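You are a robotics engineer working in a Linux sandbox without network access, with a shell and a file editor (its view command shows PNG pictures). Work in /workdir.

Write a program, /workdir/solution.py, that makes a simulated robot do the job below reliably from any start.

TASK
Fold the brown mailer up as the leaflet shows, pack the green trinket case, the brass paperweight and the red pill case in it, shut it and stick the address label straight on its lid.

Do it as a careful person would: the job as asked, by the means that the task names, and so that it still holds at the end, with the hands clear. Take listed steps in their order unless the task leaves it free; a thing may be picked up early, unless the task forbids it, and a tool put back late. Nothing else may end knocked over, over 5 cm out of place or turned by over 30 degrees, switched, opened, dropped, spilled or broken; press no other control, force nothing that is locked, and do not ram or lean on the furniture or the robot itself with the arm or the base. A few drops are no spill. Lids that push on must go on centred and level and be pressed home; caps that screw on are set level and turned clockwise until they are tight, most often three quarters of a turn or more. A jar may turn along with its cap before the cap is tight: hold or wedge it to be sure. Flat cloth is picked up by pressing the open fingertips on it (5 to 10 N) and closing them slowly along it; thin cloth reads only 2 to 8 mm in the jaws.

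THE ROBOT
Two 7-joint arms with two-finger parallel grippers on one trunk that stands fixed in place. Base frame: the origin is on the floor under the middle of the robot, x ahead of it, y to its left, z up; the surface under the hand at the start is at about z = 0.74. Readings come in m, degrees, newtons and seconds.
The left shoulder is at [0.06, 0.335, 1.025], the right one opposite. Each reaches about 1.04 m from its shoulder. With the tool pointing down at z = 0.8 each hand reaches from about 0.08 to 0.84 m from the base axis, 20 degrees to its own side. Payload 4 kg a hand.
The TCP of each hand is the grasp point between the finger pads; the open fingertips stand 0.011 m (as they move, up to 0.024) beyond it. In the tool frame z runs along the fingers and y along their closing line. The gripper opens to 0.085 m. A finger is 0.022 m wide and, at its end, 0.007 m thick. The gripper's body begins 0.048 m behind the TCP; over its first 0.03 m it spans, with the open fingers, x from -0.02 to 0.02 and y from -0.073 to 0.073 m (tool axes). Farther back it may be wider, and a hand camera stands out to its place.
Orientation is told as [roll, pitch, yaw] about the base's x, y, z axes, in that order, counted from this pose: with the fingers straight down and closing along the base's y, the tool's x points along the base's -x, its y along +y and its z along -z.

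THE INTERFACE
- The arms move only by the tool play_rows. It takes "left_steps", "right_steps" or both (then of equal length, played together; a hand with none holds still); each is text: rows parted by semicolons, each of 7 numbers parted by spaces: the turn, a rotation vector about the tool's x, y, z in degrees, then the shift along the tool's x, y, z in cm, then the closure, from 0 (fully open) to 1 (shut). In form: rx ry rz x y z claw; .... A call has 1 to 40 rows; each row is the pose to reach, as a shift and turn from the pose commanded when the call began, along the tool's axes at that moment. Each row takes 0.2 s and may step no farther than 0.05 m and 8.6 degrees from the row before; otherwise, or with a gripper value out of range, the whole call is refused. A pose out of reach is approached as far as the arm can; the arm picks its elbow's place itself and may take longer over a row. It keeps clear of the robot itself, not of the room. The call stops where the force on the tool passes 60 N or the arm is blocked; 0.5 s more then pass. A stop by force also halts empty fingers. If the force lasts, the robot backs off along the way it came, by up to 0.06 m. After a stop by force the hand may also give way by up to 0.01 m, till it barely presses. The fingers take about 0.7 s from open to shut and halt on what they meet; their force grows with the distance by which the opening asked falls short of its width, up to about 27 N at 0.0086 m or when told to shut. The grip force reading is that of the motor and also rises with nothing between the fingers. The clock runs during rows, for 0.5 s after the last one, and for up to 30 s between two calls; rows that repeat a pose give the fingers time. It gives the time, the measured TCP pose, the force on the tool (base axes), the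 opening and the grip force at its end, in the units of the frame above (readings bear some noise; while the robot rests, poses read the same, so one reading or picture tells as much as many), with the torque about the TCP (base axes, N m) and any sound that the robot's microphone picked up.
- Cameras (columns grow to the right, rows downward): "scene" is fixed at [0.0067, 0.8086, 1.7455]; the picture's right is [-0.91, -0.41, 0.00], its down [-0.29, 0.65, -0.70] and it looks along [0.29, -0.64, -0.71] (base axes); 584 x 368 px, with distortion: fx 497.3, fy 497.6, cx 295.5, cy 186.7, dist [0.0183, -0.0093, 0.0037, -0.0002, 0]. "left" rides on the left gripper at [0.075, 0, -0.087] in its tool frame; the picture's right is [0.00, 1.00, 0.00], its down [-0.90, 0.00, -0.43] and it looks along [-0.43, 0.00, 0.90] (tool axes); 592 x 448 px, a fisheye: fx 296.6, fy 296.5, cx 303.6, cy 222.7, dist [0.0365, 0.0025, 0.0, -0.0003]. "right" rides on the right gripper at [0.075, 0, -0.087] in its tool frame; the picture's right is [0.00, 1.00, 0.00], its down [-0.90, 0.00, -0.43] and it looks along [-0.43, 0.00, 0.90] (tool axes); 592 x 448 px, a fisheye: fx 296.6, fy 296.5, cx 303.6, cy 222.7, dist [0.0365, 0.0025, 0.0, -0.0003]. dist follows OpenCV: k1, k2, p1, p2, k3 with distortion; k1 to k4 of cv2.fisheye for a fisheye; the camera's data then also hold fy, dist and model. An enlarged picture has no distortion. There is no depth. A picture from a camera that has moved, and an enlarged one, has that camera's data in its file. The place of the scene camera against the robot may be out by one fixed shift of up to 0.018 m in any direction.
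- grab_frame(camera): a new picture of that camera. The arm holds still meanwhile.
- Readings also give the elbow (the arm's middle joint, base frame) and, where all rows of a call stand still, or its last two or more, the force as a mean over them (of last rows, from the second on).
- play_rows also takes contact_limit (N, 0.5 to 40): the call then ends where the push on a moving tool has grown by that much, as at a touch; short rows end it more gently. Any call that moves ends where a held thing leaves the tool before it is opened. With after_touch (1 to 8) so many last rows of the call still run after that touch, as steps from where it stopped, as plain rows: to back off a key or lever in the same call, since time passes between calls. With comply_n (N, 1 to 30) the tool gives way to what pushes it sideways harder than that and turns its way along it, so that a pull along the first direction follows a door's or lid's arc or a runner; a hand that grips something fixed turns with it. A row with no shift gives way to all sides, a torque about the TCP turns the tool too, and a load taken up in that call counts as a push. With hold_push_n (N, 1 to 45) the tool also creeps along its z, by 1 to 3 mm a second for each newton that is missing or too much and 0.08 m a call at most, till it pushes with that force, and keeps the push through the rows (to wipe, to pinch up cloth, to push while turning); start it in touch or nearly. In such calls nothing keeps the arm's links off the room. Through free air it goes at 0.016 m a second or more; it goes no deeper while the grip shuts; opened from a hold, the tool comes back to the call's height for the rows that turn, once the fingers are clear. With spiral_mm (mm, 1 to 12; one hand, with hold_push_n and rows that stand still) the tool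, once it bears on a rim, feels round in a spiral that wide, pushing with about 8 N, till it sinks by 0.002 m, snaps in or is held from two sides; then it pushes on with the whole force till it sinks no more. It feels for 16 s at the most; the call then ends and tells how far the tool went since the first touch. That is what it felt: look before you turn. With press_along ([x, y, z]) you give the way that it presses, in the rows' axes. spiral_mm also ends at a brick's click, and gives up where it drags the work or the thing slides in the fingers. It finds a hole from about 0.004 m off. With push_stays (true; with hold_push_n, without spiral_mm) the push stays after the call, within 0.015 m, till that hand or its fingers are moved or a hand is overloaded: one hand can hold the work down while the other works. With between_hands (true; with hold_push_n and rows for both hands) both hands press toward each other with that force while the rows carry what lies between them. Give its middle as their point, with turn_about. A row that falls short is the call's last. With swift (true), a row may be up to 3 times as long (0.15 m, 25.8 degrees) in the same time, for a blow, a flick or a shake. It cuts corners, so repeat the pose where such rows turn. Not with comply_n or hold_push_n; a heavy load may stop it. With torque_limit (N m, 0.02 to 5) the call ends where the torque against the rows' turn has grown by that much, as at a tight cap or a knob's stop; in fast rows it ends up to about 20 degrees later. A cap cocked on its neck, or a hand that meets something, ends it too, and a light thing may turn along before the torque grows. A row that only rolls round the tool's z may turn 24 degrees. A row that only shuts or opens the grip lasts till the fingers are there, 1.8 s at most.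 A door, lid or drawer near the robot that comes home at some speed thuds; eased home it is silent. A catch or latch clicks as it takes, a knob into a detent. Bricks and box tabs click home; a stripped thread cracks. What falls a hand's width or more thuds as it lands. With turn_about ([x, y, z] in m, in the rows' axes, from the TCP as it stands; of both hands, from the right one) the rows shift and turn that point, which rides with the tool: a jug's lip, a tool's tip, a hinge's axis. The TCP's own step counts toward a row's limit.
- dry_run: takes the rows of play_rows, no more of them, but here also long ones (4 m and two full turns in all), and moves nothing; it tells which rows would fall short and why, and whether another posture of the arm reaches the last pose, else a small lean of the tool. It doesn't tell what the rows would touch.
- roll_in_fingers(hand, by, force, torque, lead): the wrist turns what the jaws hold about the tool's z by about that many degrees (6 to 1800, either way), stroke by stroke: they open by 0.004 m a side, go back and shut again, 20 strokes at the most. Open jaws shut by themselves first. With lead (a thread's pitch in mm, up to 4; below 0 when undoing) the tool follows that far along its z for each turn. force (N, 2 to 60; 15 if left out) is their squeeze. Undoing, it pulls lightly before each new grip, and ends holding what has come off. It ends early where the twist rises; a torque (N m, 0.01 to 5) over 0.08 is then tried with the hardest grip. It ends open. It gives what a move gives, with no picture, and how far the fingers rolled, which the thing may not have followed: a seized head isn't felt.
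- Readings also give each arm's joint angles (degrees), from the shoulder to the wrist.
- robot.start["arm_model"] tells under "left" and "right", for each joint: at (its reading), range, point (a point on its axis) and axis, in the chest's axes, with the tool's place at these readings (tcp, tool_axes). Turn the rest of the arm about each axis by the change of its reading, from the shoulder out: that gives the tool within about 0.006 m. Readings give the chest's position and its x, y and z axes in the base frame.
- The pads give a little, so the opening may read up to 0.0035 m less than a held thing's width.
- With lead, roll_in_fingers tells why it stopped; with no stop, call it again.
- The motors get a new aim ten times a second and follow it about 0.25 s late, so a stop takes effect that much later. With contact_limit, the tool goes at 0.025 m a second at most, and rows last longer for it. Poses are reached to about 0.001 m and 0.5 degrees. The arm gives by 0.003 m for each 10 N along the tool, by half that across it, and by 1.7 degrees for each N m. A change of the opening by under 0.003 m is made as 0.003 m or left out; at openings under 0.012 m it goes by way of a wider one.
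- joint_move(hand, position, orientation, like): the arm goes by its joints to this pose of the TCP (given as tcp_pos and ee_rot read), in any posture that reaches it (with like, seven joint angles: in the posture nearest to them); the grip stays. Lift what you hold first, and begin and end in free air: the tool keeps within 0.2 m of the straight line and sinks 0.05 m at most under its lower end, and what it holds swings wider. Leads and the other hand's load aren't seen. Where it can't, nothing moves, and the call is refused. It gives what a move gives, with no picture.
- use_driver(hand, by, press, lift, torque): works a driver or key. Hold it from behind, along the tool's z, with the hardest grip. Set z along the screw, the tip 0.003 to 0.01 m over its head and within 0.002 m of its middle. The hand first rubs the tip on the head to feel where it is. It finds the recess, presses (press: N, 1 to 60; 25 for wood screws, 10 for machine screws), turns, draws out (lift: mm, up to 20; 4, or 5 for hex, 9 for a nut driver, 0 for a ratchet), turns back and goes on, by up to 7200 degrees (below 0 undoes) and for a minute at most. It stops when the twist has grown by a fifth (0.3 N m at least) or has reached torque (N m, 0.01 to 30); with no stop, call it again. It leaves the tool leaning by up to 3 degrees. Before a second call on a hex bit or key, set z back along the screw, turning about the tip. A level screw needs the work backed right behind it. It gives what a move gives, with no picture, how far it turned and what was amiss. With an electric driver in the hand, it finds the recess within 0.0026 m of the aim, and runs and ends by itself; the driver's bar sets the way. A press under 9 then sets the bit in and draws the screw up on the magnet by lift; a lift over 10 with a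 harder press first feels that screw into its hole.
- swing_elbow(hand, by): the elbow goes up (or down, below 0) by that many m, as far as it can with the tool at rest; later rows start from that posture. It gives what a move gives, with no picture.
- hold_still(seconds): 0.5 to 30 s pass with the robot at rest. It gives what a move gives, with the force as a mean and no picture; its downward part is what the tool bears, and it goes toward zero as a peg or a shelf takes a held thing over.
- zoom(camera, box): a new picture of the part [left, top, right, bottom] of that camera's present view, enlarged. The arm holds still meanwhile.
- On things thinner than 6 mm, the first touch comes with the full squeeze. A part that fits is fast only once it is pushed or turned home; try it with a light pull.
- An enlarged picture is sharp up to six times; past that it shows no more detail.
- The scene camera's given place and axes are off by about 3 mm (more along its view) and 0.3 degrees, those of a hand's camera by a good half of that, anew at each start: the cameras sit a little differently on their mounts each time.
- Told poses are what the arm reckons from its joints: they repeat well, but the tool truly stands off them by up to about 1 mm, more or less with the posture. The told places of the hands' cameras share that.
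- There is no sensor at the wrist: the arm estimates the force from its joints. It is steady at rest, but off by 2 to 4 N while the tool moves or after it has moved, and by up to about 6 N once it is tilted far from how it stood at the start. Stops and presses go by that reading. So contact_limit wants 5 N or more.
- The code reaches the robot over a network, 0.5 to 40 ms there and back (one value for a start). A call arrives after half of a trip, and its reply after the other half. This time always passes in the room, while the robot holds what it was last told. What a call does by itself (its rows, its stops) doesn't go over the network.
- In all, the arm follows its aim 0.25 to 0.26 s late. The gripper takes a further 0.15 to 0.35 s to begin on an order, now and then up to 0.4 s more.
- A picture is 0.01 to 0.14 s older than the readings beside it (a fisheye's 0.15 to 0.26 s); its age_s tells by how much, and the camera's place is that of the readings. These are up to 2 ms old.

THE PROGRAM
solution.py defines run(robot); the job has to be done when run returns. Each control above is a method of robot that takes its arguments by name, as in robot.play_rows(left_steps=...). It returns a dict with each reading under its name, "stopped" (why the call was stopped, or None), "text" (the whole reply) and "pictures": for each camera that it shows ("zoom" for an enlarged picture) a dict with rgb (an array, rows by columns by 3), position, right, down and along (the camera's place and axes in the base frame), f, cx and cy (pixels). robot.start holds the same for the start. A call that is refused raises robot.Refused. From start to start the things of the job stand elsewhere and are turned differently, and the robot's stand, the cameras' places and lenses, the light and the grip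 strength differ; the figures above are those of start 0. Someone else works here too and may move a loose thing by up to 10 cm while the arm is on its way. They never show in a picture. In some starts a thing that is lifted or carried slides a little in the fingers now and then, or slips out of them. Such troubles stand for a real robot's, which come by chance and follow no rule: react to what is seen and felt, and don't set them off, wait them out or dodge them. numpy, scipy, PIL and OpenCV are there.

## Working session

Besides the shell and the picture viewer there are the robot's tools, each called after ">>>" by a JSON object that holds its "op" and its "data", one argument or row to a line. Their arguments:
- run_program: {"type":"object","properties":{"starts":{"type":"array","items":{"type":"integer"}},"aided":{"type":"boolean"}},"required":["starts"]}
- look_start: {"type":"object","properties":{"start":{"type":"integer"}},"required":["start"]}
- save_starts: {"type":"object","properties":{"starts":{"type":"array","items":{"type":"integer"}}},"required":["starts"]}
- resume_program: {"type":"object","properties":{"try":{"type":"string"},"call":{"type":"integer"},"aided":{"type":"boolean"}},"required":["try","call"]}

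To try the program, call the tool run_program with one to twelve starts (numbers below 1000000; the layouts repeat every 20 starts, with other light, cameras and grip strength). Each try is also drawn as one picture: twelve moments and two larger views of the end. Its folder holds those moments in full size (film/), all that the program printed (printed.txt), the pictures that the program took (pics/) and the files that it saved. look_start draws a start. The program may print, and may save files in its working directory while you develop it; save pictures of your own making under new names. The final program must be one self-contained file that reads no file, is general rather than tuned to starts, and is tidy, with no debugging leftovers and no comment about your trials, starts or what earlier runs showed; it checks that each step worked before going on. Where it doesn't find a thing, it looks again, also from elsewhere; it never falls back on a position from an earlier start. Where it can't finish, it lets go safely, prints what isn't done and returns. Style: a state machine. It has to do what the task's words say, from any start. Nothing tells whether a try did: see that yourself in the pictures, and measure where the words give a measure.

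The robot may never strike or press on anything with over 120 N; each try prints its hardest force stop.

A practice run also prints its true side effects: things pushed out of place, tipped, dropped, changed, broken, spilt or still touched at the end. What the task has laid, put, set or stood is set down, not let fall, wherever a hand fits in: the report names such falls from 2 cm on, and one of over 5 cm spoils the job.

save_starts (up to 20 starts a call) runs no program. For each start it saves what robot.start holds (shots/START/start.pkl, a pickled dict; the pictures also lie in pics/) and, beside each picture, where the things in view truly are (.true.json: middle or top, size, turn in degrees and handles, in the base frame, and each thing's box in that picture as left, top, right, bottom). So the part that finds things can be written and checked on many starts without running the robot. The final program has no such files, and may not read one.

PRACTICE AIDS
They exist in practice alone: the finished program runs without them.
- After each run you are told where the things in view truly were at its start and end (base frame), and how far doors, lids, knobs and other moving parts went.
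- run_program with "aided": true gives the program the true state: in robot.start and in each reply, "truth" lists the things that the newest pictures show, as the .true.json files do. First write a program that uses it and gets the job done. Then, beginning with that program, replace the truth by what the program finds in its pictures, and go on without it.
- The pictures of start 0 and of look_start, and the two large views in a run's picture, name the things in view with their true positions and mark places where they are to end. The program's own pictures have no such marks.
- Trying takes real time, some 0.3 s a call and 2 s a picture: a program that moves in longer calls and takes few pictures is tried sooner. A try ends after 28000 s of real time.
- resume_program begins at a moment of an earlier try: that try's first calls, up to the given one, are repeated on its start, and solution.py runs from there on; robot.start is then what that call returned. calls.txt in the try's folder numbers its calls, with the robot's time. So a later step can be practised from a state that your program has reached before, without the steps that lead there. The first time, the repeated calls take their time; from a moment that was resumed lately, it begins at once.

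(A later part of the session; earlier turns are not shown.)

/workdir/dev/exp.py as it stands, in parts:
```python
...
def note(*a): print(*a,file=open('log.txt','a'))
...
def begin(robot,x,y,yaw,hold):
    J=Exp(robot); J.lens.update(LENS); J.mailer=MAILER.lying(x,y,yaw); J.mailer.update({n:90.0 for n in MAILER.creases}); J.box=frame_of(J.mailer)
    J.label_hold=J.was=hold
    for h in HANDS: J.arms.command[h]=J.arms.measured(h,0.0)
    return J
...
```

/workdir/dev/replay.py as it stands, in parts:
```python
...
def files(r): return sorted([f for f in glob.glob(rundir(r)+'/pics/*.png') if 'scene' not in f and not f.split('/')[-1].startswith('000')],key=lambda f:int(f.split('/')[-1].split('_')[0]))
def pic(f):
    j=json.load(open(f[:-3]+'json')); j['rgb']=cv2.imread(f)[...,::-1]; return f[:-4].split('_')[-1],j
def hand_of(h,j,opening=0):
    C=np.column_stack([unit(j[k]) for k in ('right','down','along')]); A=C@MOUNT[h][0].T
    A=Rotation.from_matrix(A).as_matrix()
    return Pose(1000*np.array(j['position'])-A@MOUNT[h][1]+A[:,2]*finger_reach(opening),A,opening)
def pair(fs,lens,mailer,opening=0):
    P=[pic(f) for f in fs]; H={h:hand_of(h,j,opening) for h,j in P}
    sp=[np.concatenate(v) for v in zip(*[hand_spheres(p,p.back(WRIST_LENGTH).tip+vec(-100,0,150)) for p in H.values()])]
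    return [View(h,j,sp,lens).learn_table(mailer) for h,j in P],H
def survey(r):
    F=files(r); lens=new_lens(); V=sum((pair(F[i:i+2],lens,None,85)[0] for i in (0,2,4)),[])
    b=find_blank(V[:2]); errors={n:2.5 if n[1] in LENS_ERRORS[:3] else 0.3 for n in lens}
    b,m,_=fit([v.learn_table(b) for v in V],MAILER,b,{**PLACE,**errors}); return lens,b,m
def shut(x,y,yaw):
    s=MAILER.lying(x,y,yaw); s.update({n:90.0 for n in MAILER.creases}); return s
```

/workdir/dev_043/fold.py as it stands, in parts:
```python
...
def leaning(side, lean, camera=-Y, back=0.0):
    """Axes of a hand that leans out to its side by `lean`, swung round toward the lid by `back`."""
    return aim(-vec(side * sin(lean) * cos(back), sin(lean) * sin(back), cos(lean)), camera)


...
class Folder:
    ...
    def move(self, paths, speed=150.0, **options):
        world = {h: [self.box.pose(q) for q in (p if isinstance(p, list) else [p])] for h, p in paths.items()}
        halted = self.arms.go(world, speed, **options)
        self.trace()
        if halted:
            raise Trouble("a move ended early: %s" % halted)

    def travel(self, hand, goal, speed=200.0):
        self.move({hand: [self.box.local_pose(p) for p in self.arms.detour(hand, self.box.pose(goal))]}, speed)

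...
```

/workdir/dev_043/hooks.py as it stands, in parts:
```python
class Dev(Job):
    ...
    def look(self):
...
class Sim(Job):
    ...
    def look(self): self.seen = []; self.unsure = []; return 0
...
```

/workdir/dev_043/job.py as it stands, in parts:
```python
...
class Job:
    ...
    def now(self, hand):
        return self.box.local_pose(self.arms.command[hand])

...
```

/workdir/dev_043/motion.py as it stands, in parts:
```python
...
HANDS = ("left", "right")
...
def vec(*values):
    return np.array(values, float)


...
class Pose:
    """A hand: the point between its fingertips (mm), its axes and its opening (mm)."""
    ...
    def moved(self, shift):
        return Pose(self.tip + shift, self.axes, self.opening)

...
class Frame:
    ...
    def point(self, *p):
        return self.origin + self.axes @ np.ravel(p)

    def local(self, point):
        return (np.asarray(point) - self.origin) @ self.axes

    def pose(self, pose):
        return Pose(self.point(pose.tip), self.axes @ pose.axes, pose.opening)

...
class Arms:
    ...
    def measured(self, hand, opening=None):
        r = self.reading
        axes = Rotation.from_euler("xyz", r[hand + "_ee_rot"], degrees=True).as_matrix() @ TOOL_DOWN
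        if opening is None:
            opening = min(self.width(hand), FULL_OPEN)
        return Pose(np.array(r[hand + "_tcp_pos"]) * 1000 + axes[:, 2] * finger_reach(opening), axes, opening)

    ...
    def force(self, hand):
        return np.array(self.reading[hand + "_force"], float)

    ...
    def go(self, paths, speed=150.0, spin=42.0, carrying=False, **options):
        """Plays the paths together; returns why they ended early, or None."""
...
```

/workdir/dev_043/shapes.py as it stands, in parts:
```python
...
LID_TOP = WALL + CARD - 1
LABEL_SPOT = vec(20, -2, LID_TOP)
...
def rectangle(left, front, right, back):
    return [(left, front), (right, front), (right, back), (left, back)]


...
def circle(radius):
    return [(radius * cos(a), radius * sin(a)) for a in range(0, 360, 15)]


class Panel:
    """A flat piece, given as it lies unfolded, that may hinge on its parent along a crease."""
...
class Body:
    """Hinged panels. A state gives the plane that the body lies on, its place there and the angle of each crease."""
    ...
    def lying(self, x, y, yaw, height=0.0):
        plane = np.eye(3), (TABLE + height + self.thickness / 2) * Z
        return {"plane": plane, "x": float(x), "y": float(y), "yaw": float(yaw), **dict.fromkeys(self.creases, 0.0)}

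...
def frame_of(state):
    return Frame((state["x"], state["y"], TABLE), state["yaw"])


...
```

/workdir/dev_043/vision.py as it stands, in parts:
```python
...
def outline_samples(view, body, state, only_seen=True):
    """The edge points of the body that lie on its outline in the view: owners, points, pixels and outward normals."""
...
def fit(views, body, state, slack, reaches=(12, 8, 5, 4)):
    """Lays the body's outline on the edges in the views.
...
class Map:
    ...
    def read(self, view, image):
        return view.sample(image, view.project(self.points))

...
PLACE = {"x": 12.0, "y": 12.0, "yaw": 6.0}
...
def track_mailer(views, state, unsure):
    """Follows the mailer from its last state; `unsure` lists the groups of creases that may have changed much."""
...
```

```bash
cd /workdir && ls runs/043_start107 && cat runs/043_start107/printed.txt && tail -32 runs/043_start107/calls.txt | cut -c1-260; grep -n "def fit" -A48 dev/vision.py; grep -n "^SAG\|^PLACE\|^LABEL" dev/*.py | grep -v "fold\|stub"
```

```text
calls.txt
film
film.png
pics
printed.txt
solution.py
Could not press the label down: a move ended early (stopped in row 20 (right hand): the force on the tool passed its limit at 60 N (the readings are from after the stop); the commanded pose is now the measured one).
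The mailer is packed and shut; the label lies 1.5 degrees askew.
432 709.7 s play_rows
433 711.8 s play_rows
434 712.8 s hold_still
435 712.9 s grab_frame
436 712.9 s grab_frame
437 717.7 s play_rows
438 719.6 s play_rows
439 721.6 s play_rows
440 723.7 s play_rows
441 725.8 s play_rows
442 728.0 s play_rows
443 735.9 s joint_move
444 738.0 s play_rows
445 739.1 s hold_still
446 739.1 s grab_frame
447 739.1 s grab_frame
448 746.6 s play_rows
449 747.6 s hold_still
450 747.6 s grab_frame
451 747.7 s grab_frame
452 756.4 s play_rows
453 758.4 s play_rows
454 760.5 s play_rows
455 761.5 s hold_still
456 761.5 s grab_frame
457 761.6 s grab_frame
458 770.4 s play_rows
459 772.3 s play_rows
460 774.4 s play_rows
461 775.4 s hold_still
462 775.5 s grab_frame
463 775.5 s grab_frame
140:def fit(views, body, state, slack, reaches=(12, 8, 5, 4)):
141-    """Lays the body's outline on the edges in the views.
142-
143-    `slack` tells for each free entry of the state, or of the cameras' errors, how far off it may be.
144-    Returns the new state, the share of the outline that matches, and how far off each entry may still be.
145-    """
146-    names, spread = list(slack), np.array(list(slack.values()), float)
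147-    state = {**state, **views[0].lens}
148-    prior = np.array([state[n] for n in names])
149-    matched, doubt = 0.0, spread
150-    for reach in reaches:
151-        slopes, errors, total = [np.zeros((0, len(names)))], [np.zeros(0)], 0
152-        for view in views:
153-            owner, points, edge, normal = outline_samples(view, body, state)
154-            if len(edge) < 4:
155-                continue
156-            offset = edge_offsets(view, body.sign, edge, normal, reach)
157-            world = body.carry(state, points, owner)
158-            scale = np.hypot(0.7, 0.7 * view.focal[0] / np.linalg.norm(world - view.told_place, axis=1))
159-            base = view.project(world, state)
160-            columns = []
161-            for name in names:
162-                nudged = {**state, name: state[name] + 0.1}
163-                moved = world if name in view.lens else body.carry(nudged, points, owner)
164-                columns.append(np.sum((view.project(moved, nudged) - base) * normal, 1) / 0.1)
165-            found = np.isfinite(offset)
166-            slopes.append((np.column_stack(columns) / scale[:, None])[found])
167-            errors.append(((offset + np.sum((edge - base) * normal, 1)) / scale)[found])
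168-            total += len(edge)
169-        slopes, errors = np.vstack(slopes), np.concatenate(errors)
170-        now = np.array([state[n] for n in names])
171-        step = np.zeros(len(names))
172-        for width in (reach, reach / 2, reach / 4, 1.0):
173-            weight = 0.25 / (1 + ((errors - slopes @ step) / max(width, 1.0)) ** 2)
174-            information = slopes.T @ (slopes * weight[:, None]) + np.diag(spread ** -2)
175-            step = np.linalg.solve(information, slopes.T @ (weight * errors) + (prior - now) / spread ** 2)
176-        state.update(zip(names, (now + step).tolist()))
177-        views[0].lens.update({n: state[n] for n in names if n in views[0].lens})
178-        matched = np.sum(np.abs(errors - slopes @ step) < 2) / max(total, 12)
179-        doubt = np.sqrt(np.diag(np.linalg.inv(information)))
180-    return {n: v for n, v in state.items() if n not in views[0].lens}, matched, dict(zip(names, doubt))
181-
182-
183-class Map:
184-    """A level plane at a height over the table, cut into square cells."""
185-
186-    def __init__(self, low, high, cell, height=0.0):
187-        self.low, self.cell = np.array(low, float), cell
188-        xs, ys = (np.arange(a, b, cell, dtype=float) for a, b in zip(low, high))
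dev/shapes.py:10:LABEL_WIDTH, LABEL_LENGTH, LABEL_HEIGHT = 60.0, 84.0, 75.0
dev/shapes.py:12:LABEL_SPOT = vec(20, -2, LID_TOP)
dev/shapes.py:118:LABEL = Body([Panel("label", centred(LABEL_WIDTH, LABEL_LENGTH))], 0.0, "paper")
dev/vision.py:224:PLACE = {"x": 12.0, "y": 12.0, "yaw": 6.0}
dev/vision.py:225:SAG = {"z": 3.0, "pitch": 8.0, "roll": 8.0}
```

```bash
cd /workdir && cat dev/shapes.py | sed -n 1,136p; cat dev/replay.py; cat dev/chk.py; cat dev/ed.py
```

```text
# The mailer's own frame (mm): origin under the middle of its floor, x to the right, y toward the lid.
TABLE = 740.0
CARD = 3.0
HALF_DEPTH, WALL = 56.5, 58.0
EAR_HINGE, SIDE_HINGE, TOP_HINGE, INNER_HINGE, SIDE_END = 100.0, 103.0, 161.0, 168.3, 224.5
WING_HINGE, WING_END, WING_MIDDLE = 92.0, 141.0, 182.0
LID_LENGTH, FLAP_LENGTH = 109.0, 52.5
LABEL_WIDTH, LABEL_LENGTH, LABEL_HEIGHT = 60.0, 84.0, 75.0
LID_TOP = WALL + CARD - 1
LABEL_SPOT = vec(20, -2, LID_TOP)
HAND_OF = {1: "right", -1: "left"}
END_OF = {-1: "front", 1: "back"}


def rectangle(left, front, right, back):
    return [(left, front), (right, front), (right, back), (left, back)]


def centred(width, length):
    return rectangle(-width / 2, -length / 2, width / 2, length / 2)


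def mirrored(half):
    return list(half) + [(-x, y) for x, y in reversed(half)]


def circle(radius):
    return [(radius * cos(a), radius * sin(a)) for a in range(0, 360, 15)]


class Panel:
    """A flat piece, given as it lies unfolded, that may hinge on its parent along a crease."""

    def __init__(self, name, outline, parent=None, crease=(0, 0), outward=(1, 0)):
        self.name, self.parent = name, parent
        self.crease, self.axis = vec(*crease, 0), np.cross(vec(*outward, 0), Z)
        corners = np.array(outline, float)
        if cv2.contourArea(corners.astype(np.float32), True) < 0:
            corners = corners[::-1]
        ring, points, tangents = [], [], []
        for a, b in zip(corners, np.roll(corners, -1, 0)):
            count = max(1, round(np.linalg.norm(b - a) / 6))
            ring += [a + (b - a) * k / count for k in range(0, count, 3)]
            points += [a + (b - a) * (k + 0.5) / count for k in range(count)]
            tangents += [unit(b - a)] * count
        self.ring, self.points, self.tangents = (np.pad(v, ((0, 0), (0, 1))) for v in (ring, points, tangents))


class Body:
    """Hinged panels. A state gives the plane that the body lies on, its place there and the angle of each crease."""

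    def __init__(self, panels, thickness, sign):
        self.panels, self.thickness, self.sign = panels, thickness, sign
        self.creases = [p.name for p in panels if p.parent]
        self.owner = np.concatenate([[i] * len(p.points) for i, p in enumerate(panels)])
        self.points = np.vstack([p.points for p in panels])
        self.tangents = np.vstack([p.tangents for p in panels])

    def lying(self, x, y, yaw, height=0.0):
        plane = np.eye(3), (TABLE + height + self.thickness / 2) * Z
        return {"plane": plane, "x": float(x), "y": float(y), "yaw": float(yaw), **dict.fromkeys(self.creases, 0.0)}

    def placed(self, state):
        """Axes and origin of each panel."""
        frames = {}
        for p in self.panels:
            if p.parent:
                axes, origin = frames[p.parent]
                fold = turn(p.axis, state[p.name])
                frames[p.name] = axes @ fold, origin + axes @ (p.crease - fold @ p.crease)
            else:
                axes, origin = state["plane"]
                sag = cv2.Rodrigues(np.radians([state.get("pitch", 0.0), state.get("roll", 0.0), 0.0]))[0]
                place = vec(state["x"], state["y"], state.get("z", 0))
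                frames[p.name] = axes @ sag @ turn(Z, state["yaw"]), origin + axes @ place
        return frames

    def carry(self, state, points, owner):
        axes, origins = (np.array(v) for v in zip(*self.placed(state).values()))
        return np.einsum("nij,nj->ni", axes[owner], points) + origins[owner]

    def rings(self, state):
        return [p.ring @ axes.T + origin for p, (axes, origin) in zip(self.panels, self.placed(state).values())]


def mailer_panels():
    rim, fold, tip = HALF_DEPTH + WALL, HALF_DEPTH + WALL + LID_LENGTH, HALF_DEPTH + WALL + LID_LENGTH + FLAP_LENGTH
    notch = [(10, -rim), (7, 7 - rim), (2, 10 - rim)]
    ear = [(EAR_HINGE, 60), (150, 60), (152.5, 62), (152.5, 96.5), (127, 110.5), (EAR_HINGE, 112)]
    wing = [(WING_HINGE, 117), (108, 124), (123, 135), (134, 148), (WING_END, 163), (WING_END, 201), (WING_HINGE, 217)]
    panels = [
        Panel("floor", rectangle(-SIDE_HINGE, -HALF_DEPTH, SIDE_HINGE, HALF_DEPTH)),
        Panel("front wall", mirrored([(EAR_HINGE, -HALF_DEPTH), (EAR_HINGE, -rim)] + notch),
              "floor", (0, -HALF_DEPTH), (0, -1)),
        Panel("back wall", rectangle(-EAR_HINGE, HALF_DEPTH, EAR_HINGE, rim), "floor", (0, HALF_DEPTH), (0, 1)),
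        Panel("lid", rectangle(-WING_HINGE, rim, WING_HINGE, fold), "back wall", (0, rim), (0, 1)),
        Panel("flap", mirrored([(87.5, fold), (87.5, tip - 20), (85, tip - 10), (77.5, tip - 2.5), (67.5, tip)]),
              "lid", (0, fold), (0, 1))]
    for side, hand in HAND_OF.items():
        def add(name, outline, parent, crease, end=1):
            corners = [(side * x, end * y) for x, y in outline]
            panels.append(Panel(hand + " " + name, corners, parent, (side * crease, 0), (side, 0)))

        for end, name in END_OF.items():
            add(name + " ear", ear, name + " wall", EAR_HINGE, end)
        add("outer wall", rectangle(SIDE_HINGE, -58, TOP_HINGE, 58), "floor", SIDE_HINGE)
        add("wall top", [(TOP_HINGE, -58), (INNER_HINGE, -54), (INNER_HINGE, 54), (TOP_HINGE, 58)],
            hand + " outer wall", TOP_HINGE)
        add("inner wall", [(INNER_HINGE, -54), (SIDE_END, -51), (SIDE_END, 51), (INNER_HINGE, 54)],
            hand + " wall top", INNER_HINGE)
        add("wing", wing, "lid", WING_HINGE)
    return panels


MAILER = Body(mailer_panels(), CARD, "card")
LABEL = Body([Panel("label", centred(LABEL_WIDTH, LABEL_LENGTH))], 0.0, "paper")
GREEN, BRASS, RED = "green trinket case", "brass paperweight", "red pill case"
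ITEM_SIZE = {GREEN: (40.0, 72.0), BRASS: (43.0, 43.0), RED: (48.0, 48.0)}
ITEM_HEIGHT = 18.0
ITEM_BODY = {name: Body([Panel(name, circle(width / 2) if width == length else centred(width, length))], 0.0, "item")
             for name, (width, length) in ITEM_SIZE.items()}
INSIDE, OUTSIDE = (-93, -53, 93, 53), (-105, -59, 105, 59)


def frame_of(state):
    return Frame((state["x"], state["y"], TABLE), state["yaw"])


def clearance(frame, rectangles, points):
    """How far each point lies outside all the rectangles; negative inside."""
    local = frame.local(np.reshape(points, (-1, 3)))[:, None, :2]
    sides = np.array(rectangles, float)
    beyond = np.maximum(sides[:, :2] - local, local - sides[:, 2:])
    return (np.linalg.norm(np.maximum(beyond, 0), axis=2) + np.minimum(beyond.max(2), 0)).min(1)
"""views from the pictures of a final-build try"""
exec(open('/workdir/dev/vt.py').read())
import json
def mount():
    S=pickle.load(open('/workdir/shots/0/start.pkl','rb')); r=R(); r.start=S; a=Arms(r); out={}
    for h in HANDS:
        p=S['pictures'][h]; t=a.measured(h); C=np.column_stack([unit(p[k]) for k in ('right','down','along')])
        out[h]=(t.axes.T@C, t.axes.T@(1000*np.array(p['position'])-t.tcp))
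    return out
MOUNT=mount()
def files(r): return sorted([f for f in glob.glob(rundir(r)+'/pics/*.png') if 'scene' not in f and not f.split('/')[-1].startswith('000')],key=lambda f:int(f.split('/')[-1].split('_')[0]))
def pic(f):
    j=json.load(open(f[:-3]+'json')); j['rgb']=cv2.imread(f)[...,::-1]; return f[:-4].split('_')[-1],j
def hand_of(h,j,opening=0):
    C=np.column_stack([unit(j[k]) for k in ('right','down','along')]); A=C@MOUNT[h][0].T
    A=Rotation.from_matrix(A).as_matrix()
    return Pose(1000*np.array(j['position'])-A@MOUNT[h][1]+A[:,2]*finger_reach(opening),A,opening)
def pair(fs,lens,mailer,opening=0):
    P=[pic(f) for f in fs]; H={h:hand_of(h,j,opening) for h,j in P}
    sp=[np.concatenate(v) for v in zip(*[hand_spheres(p,p.back(WRIST_LENGTH).tip+vec(-100,0,150)) for p in H.values()])]
    return [View(h,j,sp,lens).learn_table(mailer) for h,j in P],H
def survey(r):
    F=files(r); lens=new_lens(); V=sum((pair(F[i:i+2],lens,None,85)[0] for i in (0,2,4)),[])
    b=find_blank(V[:2]); errors={n:2.5 if n[1] in LENS_ERRORS[:3] else 0.3 for n in lens}
    b,m,_=fit([v.learn_table(b) for v in V],MAILER,b,{**PLACE,**errors}); return lens,b,m
def shut(x,y,yaw):
    s=MAILER.lying(x,y,yaw); s.update({n:90.0 for n in MAILER.creases}); return s
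"""montage: last view into the open box and last view of the lid, for each try of a run"""
import sys,glob,json,cv2,numpy as np
ims=[]
for d in sorted(glob.glob('/workdir/runs/%s_*'%sys.argv[1])):
    P=sorted(glob.glob(d+'/pics/*_right.json'),key=lambda f:int(f.split('/')[-1].split('_')[0]))
    J=[json.load(open(f)) for f in P]
    ok=[i for i,j in enumerate(J) if abs(j['position'][0]-0.425)<0.03 and -0.19<j['position'][1]<-0.07 and abs(j['position'][2]-0.982)<0.012 and abs(j['along'][1])<0.2]
    a=cv2.imread(P[ok[-1]][:-4]+'png')[40:360,90:510] if ok else np.zeros((320,420,3),np.uint8)
    pair=[cv2.imread(P[-1][:-4].replace('right',h)+'png') if h=='right' else cv2.imread(sorted(glob.glob(d+'/pics/*_left.png'),key=lambda f:int(f.split('/')[-1].split('_')[0]))[-1]) for h in ('right','left')]
    b=max(pair,key=lambda im:(im.min(2)>185).sum())[40:360,90:510]
    im=cv2.resize(np.hstack([a,b]),(588,224),interpolation=cv2.INTER_AREA)
    cv2.putText(im,d.split('start')[-1],(4,20),0,0.7,(0,255,255),2); ims.append(im)
ims+=[ims[0]*0]*(-len(ims)%3)
cv2.imwrite('/workdir/v.png',np.vstack([np.hstack(ims[i:i+3]) for i in range(0,len(ims),3)]))
import re
def sub(path, old, new, count=1):
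    s = open(path).read(); assert s.count(old) >= 1, (path, old[:60]); assert count != 1 or s.count(old) == 1, ('many', old[:60])
    open(path, 'w').write(s.replace(old, new))
def between(path, start, end, new):
    s = open(path).read(); a = s.index(start); b = s.index(end, a) if end else len(s)
    open(path, 'w').write(s[:a] + new + s[b:])
J, V, P, S, M, H = ('/workdir/dev/%s.py' % n for n in ('job', 'vision', 'plan', 'shapes', 'motion', 'hooks'))
```

```bash
cd /workdir; sed -n 418,433p runs/043_start107/calls.txt; ls runs/043_start107/pics | tail -32 | tr '\n' ' '
```

```text
418 681.9 s hold_still
419 681.9 s grab_frame
420 682.0 s grab_frame
421 684.2 s play_rows
422 686.0 s play_rows
423 687.2 s play_rows
424 689.7 s play_rows
425 693.9 s play_rows
426 695.8 s play_rows
427 697.9 s play_rows
428 698.9 s hold_still
429 699.0 s grab_frame
430 699.0 s grab_frame
431 707.8 s play_rows
432 709.7 s play_rows
433 711.8 s play_rows
462_left.json 462_left.png 463_right.json 463_right.png 466_left.json 466_left.png 467_right.json 467_right.png 477_left.json 477_left.png 478_right.json 478_right.png 483_left.json 483_left.png 484_right.json 484_right.png 495_left.json 495_left.png 496_right.json 496_right.png 499_left.json 499_left.png 500_right.json 500_right.png 505_left.json 505_left.png 506_right.json 506_right.png 512_left.json 512_left.png 513_right.json 513_right.png 
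```

```bash
cd /workdir && cat > /tmp/f.py <<'E'
exec(open('/workdir/dev/replay.py').read())
lens,b,m=survey('043_107')
F=files('043_107'); n=len(F)
for i in range(n-16,n,2):
    P=[pic(f) for f in F[i:i+2]]
    print([f.split('/')[-1] for f in F[i:i+2]],[np.round(hand_of(h,j).tip) for h,j in P])
E
python3 /tmp/f.py; python3 - <<'E'
import cv2,glob,numpy as np
F=sorted(glob.glob('/workdir/runs/043_start107/pics/*_right.png'),key=lambda f:int(f.split('/')[-1].split('_')[0]))[-6:]
print(F)
ims=[cv2.imread(f)[40:400,60:540] for f in F]
cv2.imwrite('/workdir/v.png',np.vstack([np.hstack(ims[:3]),np.hstack(ims[3:])]))
E
```

```text
['462_left.png', '463_right.png'] [array([513., -77., 900.]), array([ 563., -160.,  935.])]
['466_left.png', '467_right.png'] [array([512., -79., 865.]), array([ 563., -160.,  935.])]
['477_left.png', '478_right.png'] [array([461.,  92., 931.]), array([ 536., -143.,  929.])]
['483_left.png', '484_right.png'] [array([462.,  92., 931.]), array([ 537., -142.,  929.])]
['495_left.png', '496_right.png'] [array([474., 140., 954.]), array([ 504., -289.,  954.])]
['499_left.png', '500_right.png'] [array([474., 140., 954.]), array([ 537., -142.,  929.])]
['505_left.png', '506_right.png'] [array([474., 140., 954.]), array([ 538., -142.,  929.])]
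['512_left.png', '513_right.png'] [array([474., 140., 954.]), array([ 538., -142.,  929.])]
['/workdir/runs/043_start107/pics/478_right.png', '/workdir/runs/043_start107/pics/484_right.png', '/workdir/runs/043_start107/pics/496_right.png', '/workdir/runs/043_start107/pics/500_right.png', '/workdir/runs/043_start107/pics/506_right.png', '/workdir/runs/043_start107/pics/513_right.png']
```

View /workdir/v.png

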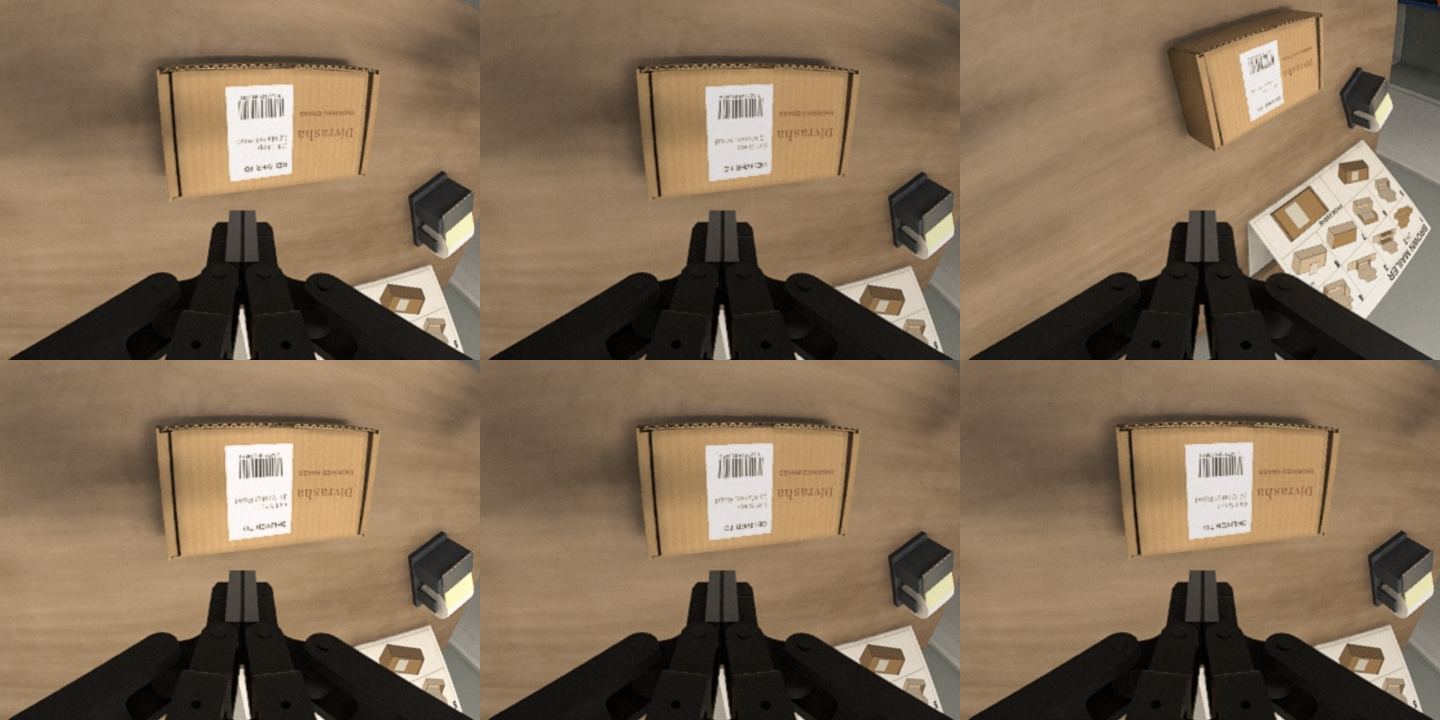

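```bash
cd /workdir && cat > /tmp/f.py <<'E'
exec(open('/workdir/dev/replay.py').read())
lens,b,m=survey('043_107')
F=files('043_107')
s=shut(536,-70,-90)
V,H=pair([f for f in F if '/483_' in f or '/484_' in f],lens,s)
for k in range(2):
    s,m=track_mailer(V,s,[]); print({k:round(v,1) for k,v in s.items() if k in('x','y','yaw','lid')},m)
E
python3 /tmp/f.py
cat > /tmp/x3.py <<'E'
def run(robot):
    J=begin(robot,526,-70,-90,None); side,hand=1,'right'
    J.look(); note('box',J.box.origin,J.box.yaw,J.mailer['lid'])
    above = Pose(LABEL_SPOT + vec(side * 50, 10, 130), leaning(side, 15))
    def finger(x, y, z): return Pose(LABEL_SPOT + vec(x, y, z), leaning(side, 0))
    rows=(-11,-32)
    dabs = [(x * way, y) for way, y in zip((1, -1), rows) for x in (-24, -8, 8, 24)]
    way = [finger(x, y, z) for x, y in dabs for z in (7, 7, -7, -7, 7)]
    note('halted',J.arms.go({hand: [J.box.pose(p) for p in [finger(*dabs[0], 25), *way, finger(*dabs[-1], 25)]]}, 120), J.arms.force(hand), J.now(hand).tip-LABEL_SPOT)
    J.move({hand: J.now(hand).moved(20*Z)})
    for x,y in [(-24,-11),(8,-11),(24,-11),(8,-32),(8,32),(-24,32)]:
        J.move({hand:[finger(x,y,7)]*2},120); f0=J.arms.force(hand); out=[]
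        for z in (1,-1,-3,-5,-7):
            J.move({hand:[finger(x,y,z)]*3},30); out.append('%d: %.1f (%.1f)'%(z,(J.arms.force(hand)-f0)[2],J.box.local(J.arms.measured(hand).tip)[2]-LID_TOP))
        note(x,y,out); J.move({hand:finger(x,y,7)},120)
    J.travel({hand:above})
E
python3 dev/exp.py 043_107 /tmp/x3.py
```

```text
{'x': 524.0, 'y': -72.8, 'yaw': -86.5, 'lid': 90.0} 0.8979166666666667
{'x': 524.0, 'y': -72.9, 'yaw': -86.5, 'lid': 90.0} 0.899581589958159
```

>>> {"op": "resume_program", "data": {
  "try": "043_start107",
  "call": 433
}}

```text
start 107: the program ran to its end; ended at 771 s after 49 calls; force stops 0; side effects: none; picture: runs/046_start107/film.png
truly, at the start (base frame, m): brown mailer middle [0.498, -0.06, 0.741], turned -53.0 degrees; green trinket case middle [0.715, -0.242, 0.748], turned 90.0 degrees; brown mailer inside top [0.501, -0.058, 0.743], turned -53.0 degrees; brass paperweight middle [0.496, -0.298, 0.748], turned -66.0 degrees; red pill case middle [0.388, -0.33, 0.749], turned 95.0 degrees; address label middle [0.611, 0.217, 0.815], turned -60.0 degrees; brown mailer left lid wing middle [0.567, 0.132, 0.741], turned to 0.0 degrees (shut 90.0, open 0.0); brown mailer left back ear middle [0.491, 0.09, 0.741], turned to 0.0 degrees (shut 90.0, open 0.0); label dispenser middle [0.675, 0.255, 0.782], turned -60.0 degrees; brown mailer left outer wall middle [0.419, 0.046, 0.741], turned to -0.0 degrees (shut 90.0, open 0.0); brown mailer lid middle [0.634, 0.041, 0.741], turned to -0.0 degrees (shut 90.0, open 0.0); brown mailer left wall top middle [0.399, 0.072, 0.741], turned to 0.0 degrees (shut 90.0, open 0.0); brown mailer back wall middle [0.566, -0.009, 0.741], turned to -0.0 degrees (shut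 90.0, open 0.0); brown mailer right front ear middle [0.504, -0.211, 0.741], turned to -0.0 degrees (shut 90.0, open 0.0); brown mailer left inner wall middle [0.38, 0.098, 0.741], turned to 0.0 degrees (shut 90.0, open 0.0); brown mailer tuck flap middle [0.698, 0.089, 0.741], turned to -0.0 degrees (shut 90.0, open 0.0)
truly, at the end (base frame, m): brown mailer middle [0.525, -0.072, 0.741], turned -86.0 degrees; address label middle [0.528, -0.091, 0.799], turned -85.0 degrees; brown mailer right wall top middle [0.531, -0.172, 0.799], turned to 90.7 degrees (shut 90.0, open 0.0); brown mailer lid middle [0.526, -0.072, 0.797], turned to 91.5 degrees (shut 90.0, open 0.0); brown mailer right lid wing middle [0.531, -0.161, 0.776], turned to 95.7 degrees (shut 90.0, open 0.0); brown mailer left wall top middle [0.519, 0.028, 0.8], turned to 88.2 degrees (shut 90.0, open 0.0); brown mailer right inner wall middle [0.531, -0.168, 0.771], turned to 88.6 degrees (shut 90.0, open 0.0); brown mailer right outer wall middle [0.531, -0.175, 0.771], turned to 89.5 degrees (shut 90.0, open 0.0); brown mailer left outer wall middle [0.519, 0.032, 0.771], turned to 89.5 degrees (shut 90.0, open 0.0); brown mailer back wall middle [0.581, -0.068, 0.771], turned to 90.9 degrees (shut 90.0, open 0.0); brown mailer left lid wing middle [0.52, 0.018, 0.776], turned to 96.5 degrees (shut 90.0, open 0.0); brown mailer left inner wall middle [0.519, 0.025, 0.771], turned to 91.1 degrees (shut 90.0, open 0.0); brown mailer tuck flap middle [0.471, -0.075, 0.769], turned to 88.0 degrees (shut 90.0, open 0.0); brown mailer front wall middle [0.468, -0.075, 0.77], turned to 89.5 degrees (shut 90.0, open 0.0); label dispenser middle [0.675, 0.255, 0.782], turned -60.0 degrees
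truly, parts that move: brown mailer left lid wing turns from 90 (shut) to 0 (open) degrees: 0 at the start, 0 to 167.8 on the way, 96.5 at the end; brown mailer left back ear turns from 90 (shut) to 0 (open) degrees: 0 at the start, -39.7 to 146.6 on the way, 89.5 at the end; brown mailer left outer wall turns from 90 (shut) to 0 (open) degrees: -0 at the start, -0.1 to 90.5 on the way, 89.5 at the end; brown mailer lid turns from 90 (shut) to 0 (open) degrees: -0 at the start, -17.5 to 91.5 on the way, 91.5 at the end; brown mailer left wall top turns from 90 (shut) to 0 (open) degrees: 0 at the start, 0 to 92.3 on the way, 88.2 at the end; brown mailer back wall turns from 90 (shut) to 0 (open) degrees: -0 at the start, -0 to 151.2 on the way, 90.9 at the end; brown mailer right front ear turns from 90 (shut) to 0 (open) degrees: -0 at the start, -73.3 to 150.6 on the way, 89.5 at the end; brown mailer left inner wall turns from 90 (shut) to 0 (open) degrees: 0 at the start, 0 to 125.6 on the way, 91.1 at the end
```

```bash
cd /workdir && cat runs/046*/log.txt; cat dev/{motion,shapes,vision,plan,job,main}.py > solution.py
```

```text
box [524.06854883 -72.86418789 740.        ] -86.41412178291517 90.0
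halted None [-0.7  0.2 -1.5] [-24. -32.  25.]
-24 -11 ['1: -0.2 (0.4)', '-1: -0.4 (-1.1)', '-3: 2.6 (-1.1)', '-5: 6.4 (-1.2)', '-7: 10.0 (-1.3)']
8 -11 ['1: -0.4 (0.5)', '-1: -0.5 (-1.2)', '-3: 3.0 (-1.3)', '-5: 6.6 (-1.4)', '-7: 10.3 (-1.4)']
24 -11 ['1: 0.9 (0.4)', '-1: 0.9 (-1.2)', '-3: 4.3 (-1.2)', '-5: 8.2 (-1.3)', '-7: 11.9 (-1.4)']
8 -32 ['1: 0.7 (-0.1)', '-1: 0.3 (-1.2)', '-3: 3.2 (-2.1)', '-5: 7.1 (-2.2)', '-7: 10.9 (-2.2)']
8 32 ['1: -1.1 (0.6)', '-1: 1.8 (0.5)', '-3: 5.1 (0.4)', '-5: 8.7 (0.3)', '-7: 12.1 (0.3)']
-24 32 ['1: 0.6 (0.7)', '-1: 3.9 (0.6)', '-3: 7.2 (0.5)', '-5: 10.6 (0.4)', '-7: 13.9 (0.3)']
```

```bash
cd /workdir; grep -n "^def outline_samples" -B2 -A62 dev/vision.py; ls runs/045_start112/pics | grep png | sort -n | tr '\n' ' '; cat dev/vt.py | head -20
```

```text
96-
97-
98:def outline_samples(view, body, state, only_seen=True):
99-    """The edge points of the body that lie on its outline in the view: owners, points, pixels and outward normals."""
100-    def pixels(points):
101-        return view.project(body.carry(state, points, body.owner))
102-
103-    middle = pixels(body.points)
104-    along = pixels(body.points + body.tangents) - middle
105-    normal = along[:, ::-1] * (1, -1) / (np.linalg.norm(along, axis=1)[:, None] + 1e-9)
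106-    normal *= np.sign(np.sum(normal * (pixels(body.points + np.cross(body.tangents, Z)) - middle), 1))[:, None]
107-    face = np.sign(np.sum(normal * (pixels(body.points + Z) - middle), 1))
108-    points = body.points + np.outer(face * body.thickness / 2, Z)
109-    edge = pixels(points)
110-    cover = view.outline(body, state)
111-    keep = np.linalg.norm(along, axis=1) > 0.25
112-    for start, step, covered in ((edge, 2, 0), (edge, 5, 0), (middle, -3, 1)):
113-        keep &= view.sample(cover, start + step * normal) == covered
114-        if only_seen:
115-            keep &= view.sample(view.open, start + 2 * step * normal) > 0
116-    return body.owner[keep], points[keep], edge[keep], normal[keep]
117-
118-
119-def edge_offsets(view, sign, edge, normal, reach):
120-    """How far outward (pixels) the picture shows each edge; NaN where it shows none."""
121-    steps = np.arange(-reach - 3, reach + 4)
122-    beside = (normal[:, ::-1] * (1, -1))[:, None, None] * vec(-2, 0, 2)[:, None]
123-    grid = edge[:, None, None] + normal[:, None, None] * steps[:, None, None] + beside
124-
125-    def sides(image):
126-        windows = np.lib.stride_tricks.sliding_window_view(view.sample(image, grid).mean(2), 7, axis=1)
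127-        return windows[..., :3] @ vec(0.3, 0.35, 0.35), windows[..., 4:] @ vec(0.35, 0.35, 0.3)
128-
129-    inside, outside = sides(view.signs[sign])
130-    drop = 0.55 * (inside - outside) + 0.75 * np.tanh(np.abs(np.subtract(*sides(view.relative[..., 2]))) / 0.25)
131-    usable = (inside > 0.25) & (inside > outside) & (view.sample(view.open, grid[:, 3:-3, 1]) > 0)
132-    merit = np.minimum(drop, 1.0) * usable * (1 - 0.4 * (steps[3:-3] / reach) ** 2) + 0.05 * drop
133-    best = np.clip(merit.argmax(1), 1, 2 * reach - 1)
134-    rows = np.arange(len(edge))
135-    before, peak, after = (drop[rows, best + k] for k in (-1, 0, 1))
136-    fine = np.clip((after - before) / np.maximum(2 * (2 * peak - before - after), 1e-3), -1, 1)
137-    return np.where((peak > 0.4) & usable[rows, best], best - reach + fine, np.nan)
138-
139-
140-def fit(views, body, state, slack, reaches=(12, 8, 5, 4)):
141-    """Lays the body's outline on the edges in the views.
142-
143-    `slack` tells for each free entry of the state, or of the cameras' errors, how far off it may be.
144-    Returns the new state, the share of the outline that matches, and how far off each entry may still be.
145-    """
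146-    names, spread = list(slack), np.array(list(slack.values()), float)
147-    state = {**state, **views[0].lens}
148-    prior = np.array([state[n] for n in names])
149-    matched, doubt = 0.0, spread
150-    for reach in reaches:
151-        slopes, errors, total = [np.zeros((0, len(names)))], [np.zeros(0)], 0
152-        for view in views:
153-            owner, points, edge, normal = outline_samples(view, body, state)
154-            if len(edge) < 4:
155-                continue
156-            offset = edge_offsets(view, body.sign, edge, normal, reach)
157-            world = body.carry(state, points, owner)
158-            scale = np.hypot(0.7, 0.7 * view.focal[0] / np.linalg.norm(world - view.told_place, axis=1))
159-            base = view.project(world, state)
160-            columns = []
469_right.png 471_left.png 472_right.png 475_left.png 476_right.png 481_left.png 482_right.png 485_left.png 486_right.png 489_left.png 490_right.png 493_left.png 494_right.png 497_left.png 498_right.png 503_left.png 504_right.png 507_left.png 508_right.png 511_left.png 512_right.png 516_left.png 517_right.png """vision test helpers"""
import sys, time, pickle, glob
sys.path.insert(0,'/workdir/dev')
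exec(''.join(open('/workdir/dev/%s.py' % n).read() for n in ('motion','shapes','vision','plan','job','dbg')))
class R: pass
def new_lens(): return {(h,k):0.0 for h in HANDS for k in LENS_ERRORS}
def spheres_of(reading):
    r=R(); r.start=reading; a=Arms(r)
    return [np.concatenate(v) for v in zip(*[hand_spheres(a.measured(h),1000*np.array(reading[h+'_elbow'])) for h in HANDS])]
def rundir(r): return sorted(glob.glob('/workdir/runs/%s*'%r))[0] if '_' not in r else '/workdir/runs/%s_start%s'%tuple(r.split('_'))
def record(r,k): return loads(pickle.load(open('%s/look_%03d.pkl'%(rundir(r),k),'rb')))
def views_of(L,lens=None):
    sp=spheres_of(L['reading'])
    return [View(h,{**p,'rgb':cv2.imdecode(p['rgb'],1)},sp,L['lens'] if lens is None else lens).learn_table(L['mailer']) for h,p in zip(L['hands'],L['pics'])]
def true_state(L,base=None):
    T=L['T']; s=dict(base or L['mailer'] or MAILER.lying(0,0,0)); m=T.get('brown mailer')
    if m: s.update(x=m['centre'][0]*1000,y=m['centre'][1]*1000,yaw=m['yaw'])
    for n in MAILER.creases:
        t=T.get('brown mailer '+TRUE_NAME.get(n,n))
        if t: s[n]=t['now']
```

```bash
cd /workdir && cat > /tmp/f.py <<'E'
exec(open('/workdir/dev/replay.py').read())
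lens,b,m=survey('043_112')
F=[f for f in files('045_112') if int(f.split('/')[-1].split('_')[0])>=471]
BENT=Body([Panel("rear",rectangle(-30,18,30,42)),Panel("middle",rectangle(-30,-8,30,18),"rear",(0,18),(0,-1)),Panel("front",rectangle(-30,-42,30,-8),"middle",(0,-8),(0,-1))],0.0,"paper")
tags='start laid pressed at0 at8 at20 laid pressed at0 at8 at20'.split(); true=[6.8,11.7,5.1,4.6,3.7,2.8,-.3,-.3,-.6,.4,.4]
s=shut(526,-72,-86.7); ims=[]
for k in range(11):
    V,H=pair(F[2*k:2*k+2],lens,s)
    s,m=track_mailer(V,s,[]); box=frame_of(s)
    if tags[k] not in('laid','pressed'): continue
    for hands in (('right',),HANDS):
        g={**BENT.lying(*box.point(LABEL_SPOT)[:2],box.yaw,LID_TOP),'middle':12.,'front':18.}
        l,mm,d=fit([v for v in V if v.hand in hands],BENT,g,{**PLACE,'middle':10.,'front':10.},(12,8,5,4))
        print(tags[k],true[k],hands,'yaw %.1f'%(l['yaw']-box.yaw),np.round(box.local(vec(l['x'],l['y'],0))[:2]-LABEL_SPOT[:2],1),'%.0f %.0f m%.2f d%.2f'%(l['middle'],l['front'],mm,d['yaw']))
        if len(hands)==1:
            v=V[1]; im=cv2.resize(cv2.imread(F[2*k+1]),None,fx=3,fy=3)
            o,p,e,n=outline_samples(v,BENT,l)
            for q in e: cv2.circle(im,tuple((q*3+1).astype(int)),2,(0,0,255),-1)
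            c=(e.mean(0)*3).astype(int); ims.append(im[c[1]-220:c[1]+220,c[0]-180:c[0]+180])
cv2.imwrite('/workdir/v.png',np.hstack(ims))
E
python3 /tmp/f.py
```

```text
laid 11.7 ('right',) yaw 6.1 [-7.7  2.1] 14 22 m0.61 d1.70
laid 11.7 ('left', 'right') yaw 7.2 [-7.5  2.3] 16 18 m0.49 d1.52
pressed 5.1 ('right',) yaw 4.8 [-4.2  3.4] 10 16 m1.00 d1.07
pressed 5.1 ('left', 'right') yaw 4.7 [-3.9  3.3] 12 16 m1.00 d0.90
laid -0.3 ('right',) yaw -0.0 [-0.9  4.1] 10 16 m1.00 d1.06
laid -0.3 ('left', 'right') yaw -0.1 [-0.7  4. ] 10 17 m1.00 d0.90
pressed -0.3 ('right',) yaw 0.1 [-0.3  3.8] 11 17 m1.00 d1.08
pressed -0.3 ('left', 'right') yaw 0.2 [-0.4  3.7] 11 18 m0.98 d0.91
```

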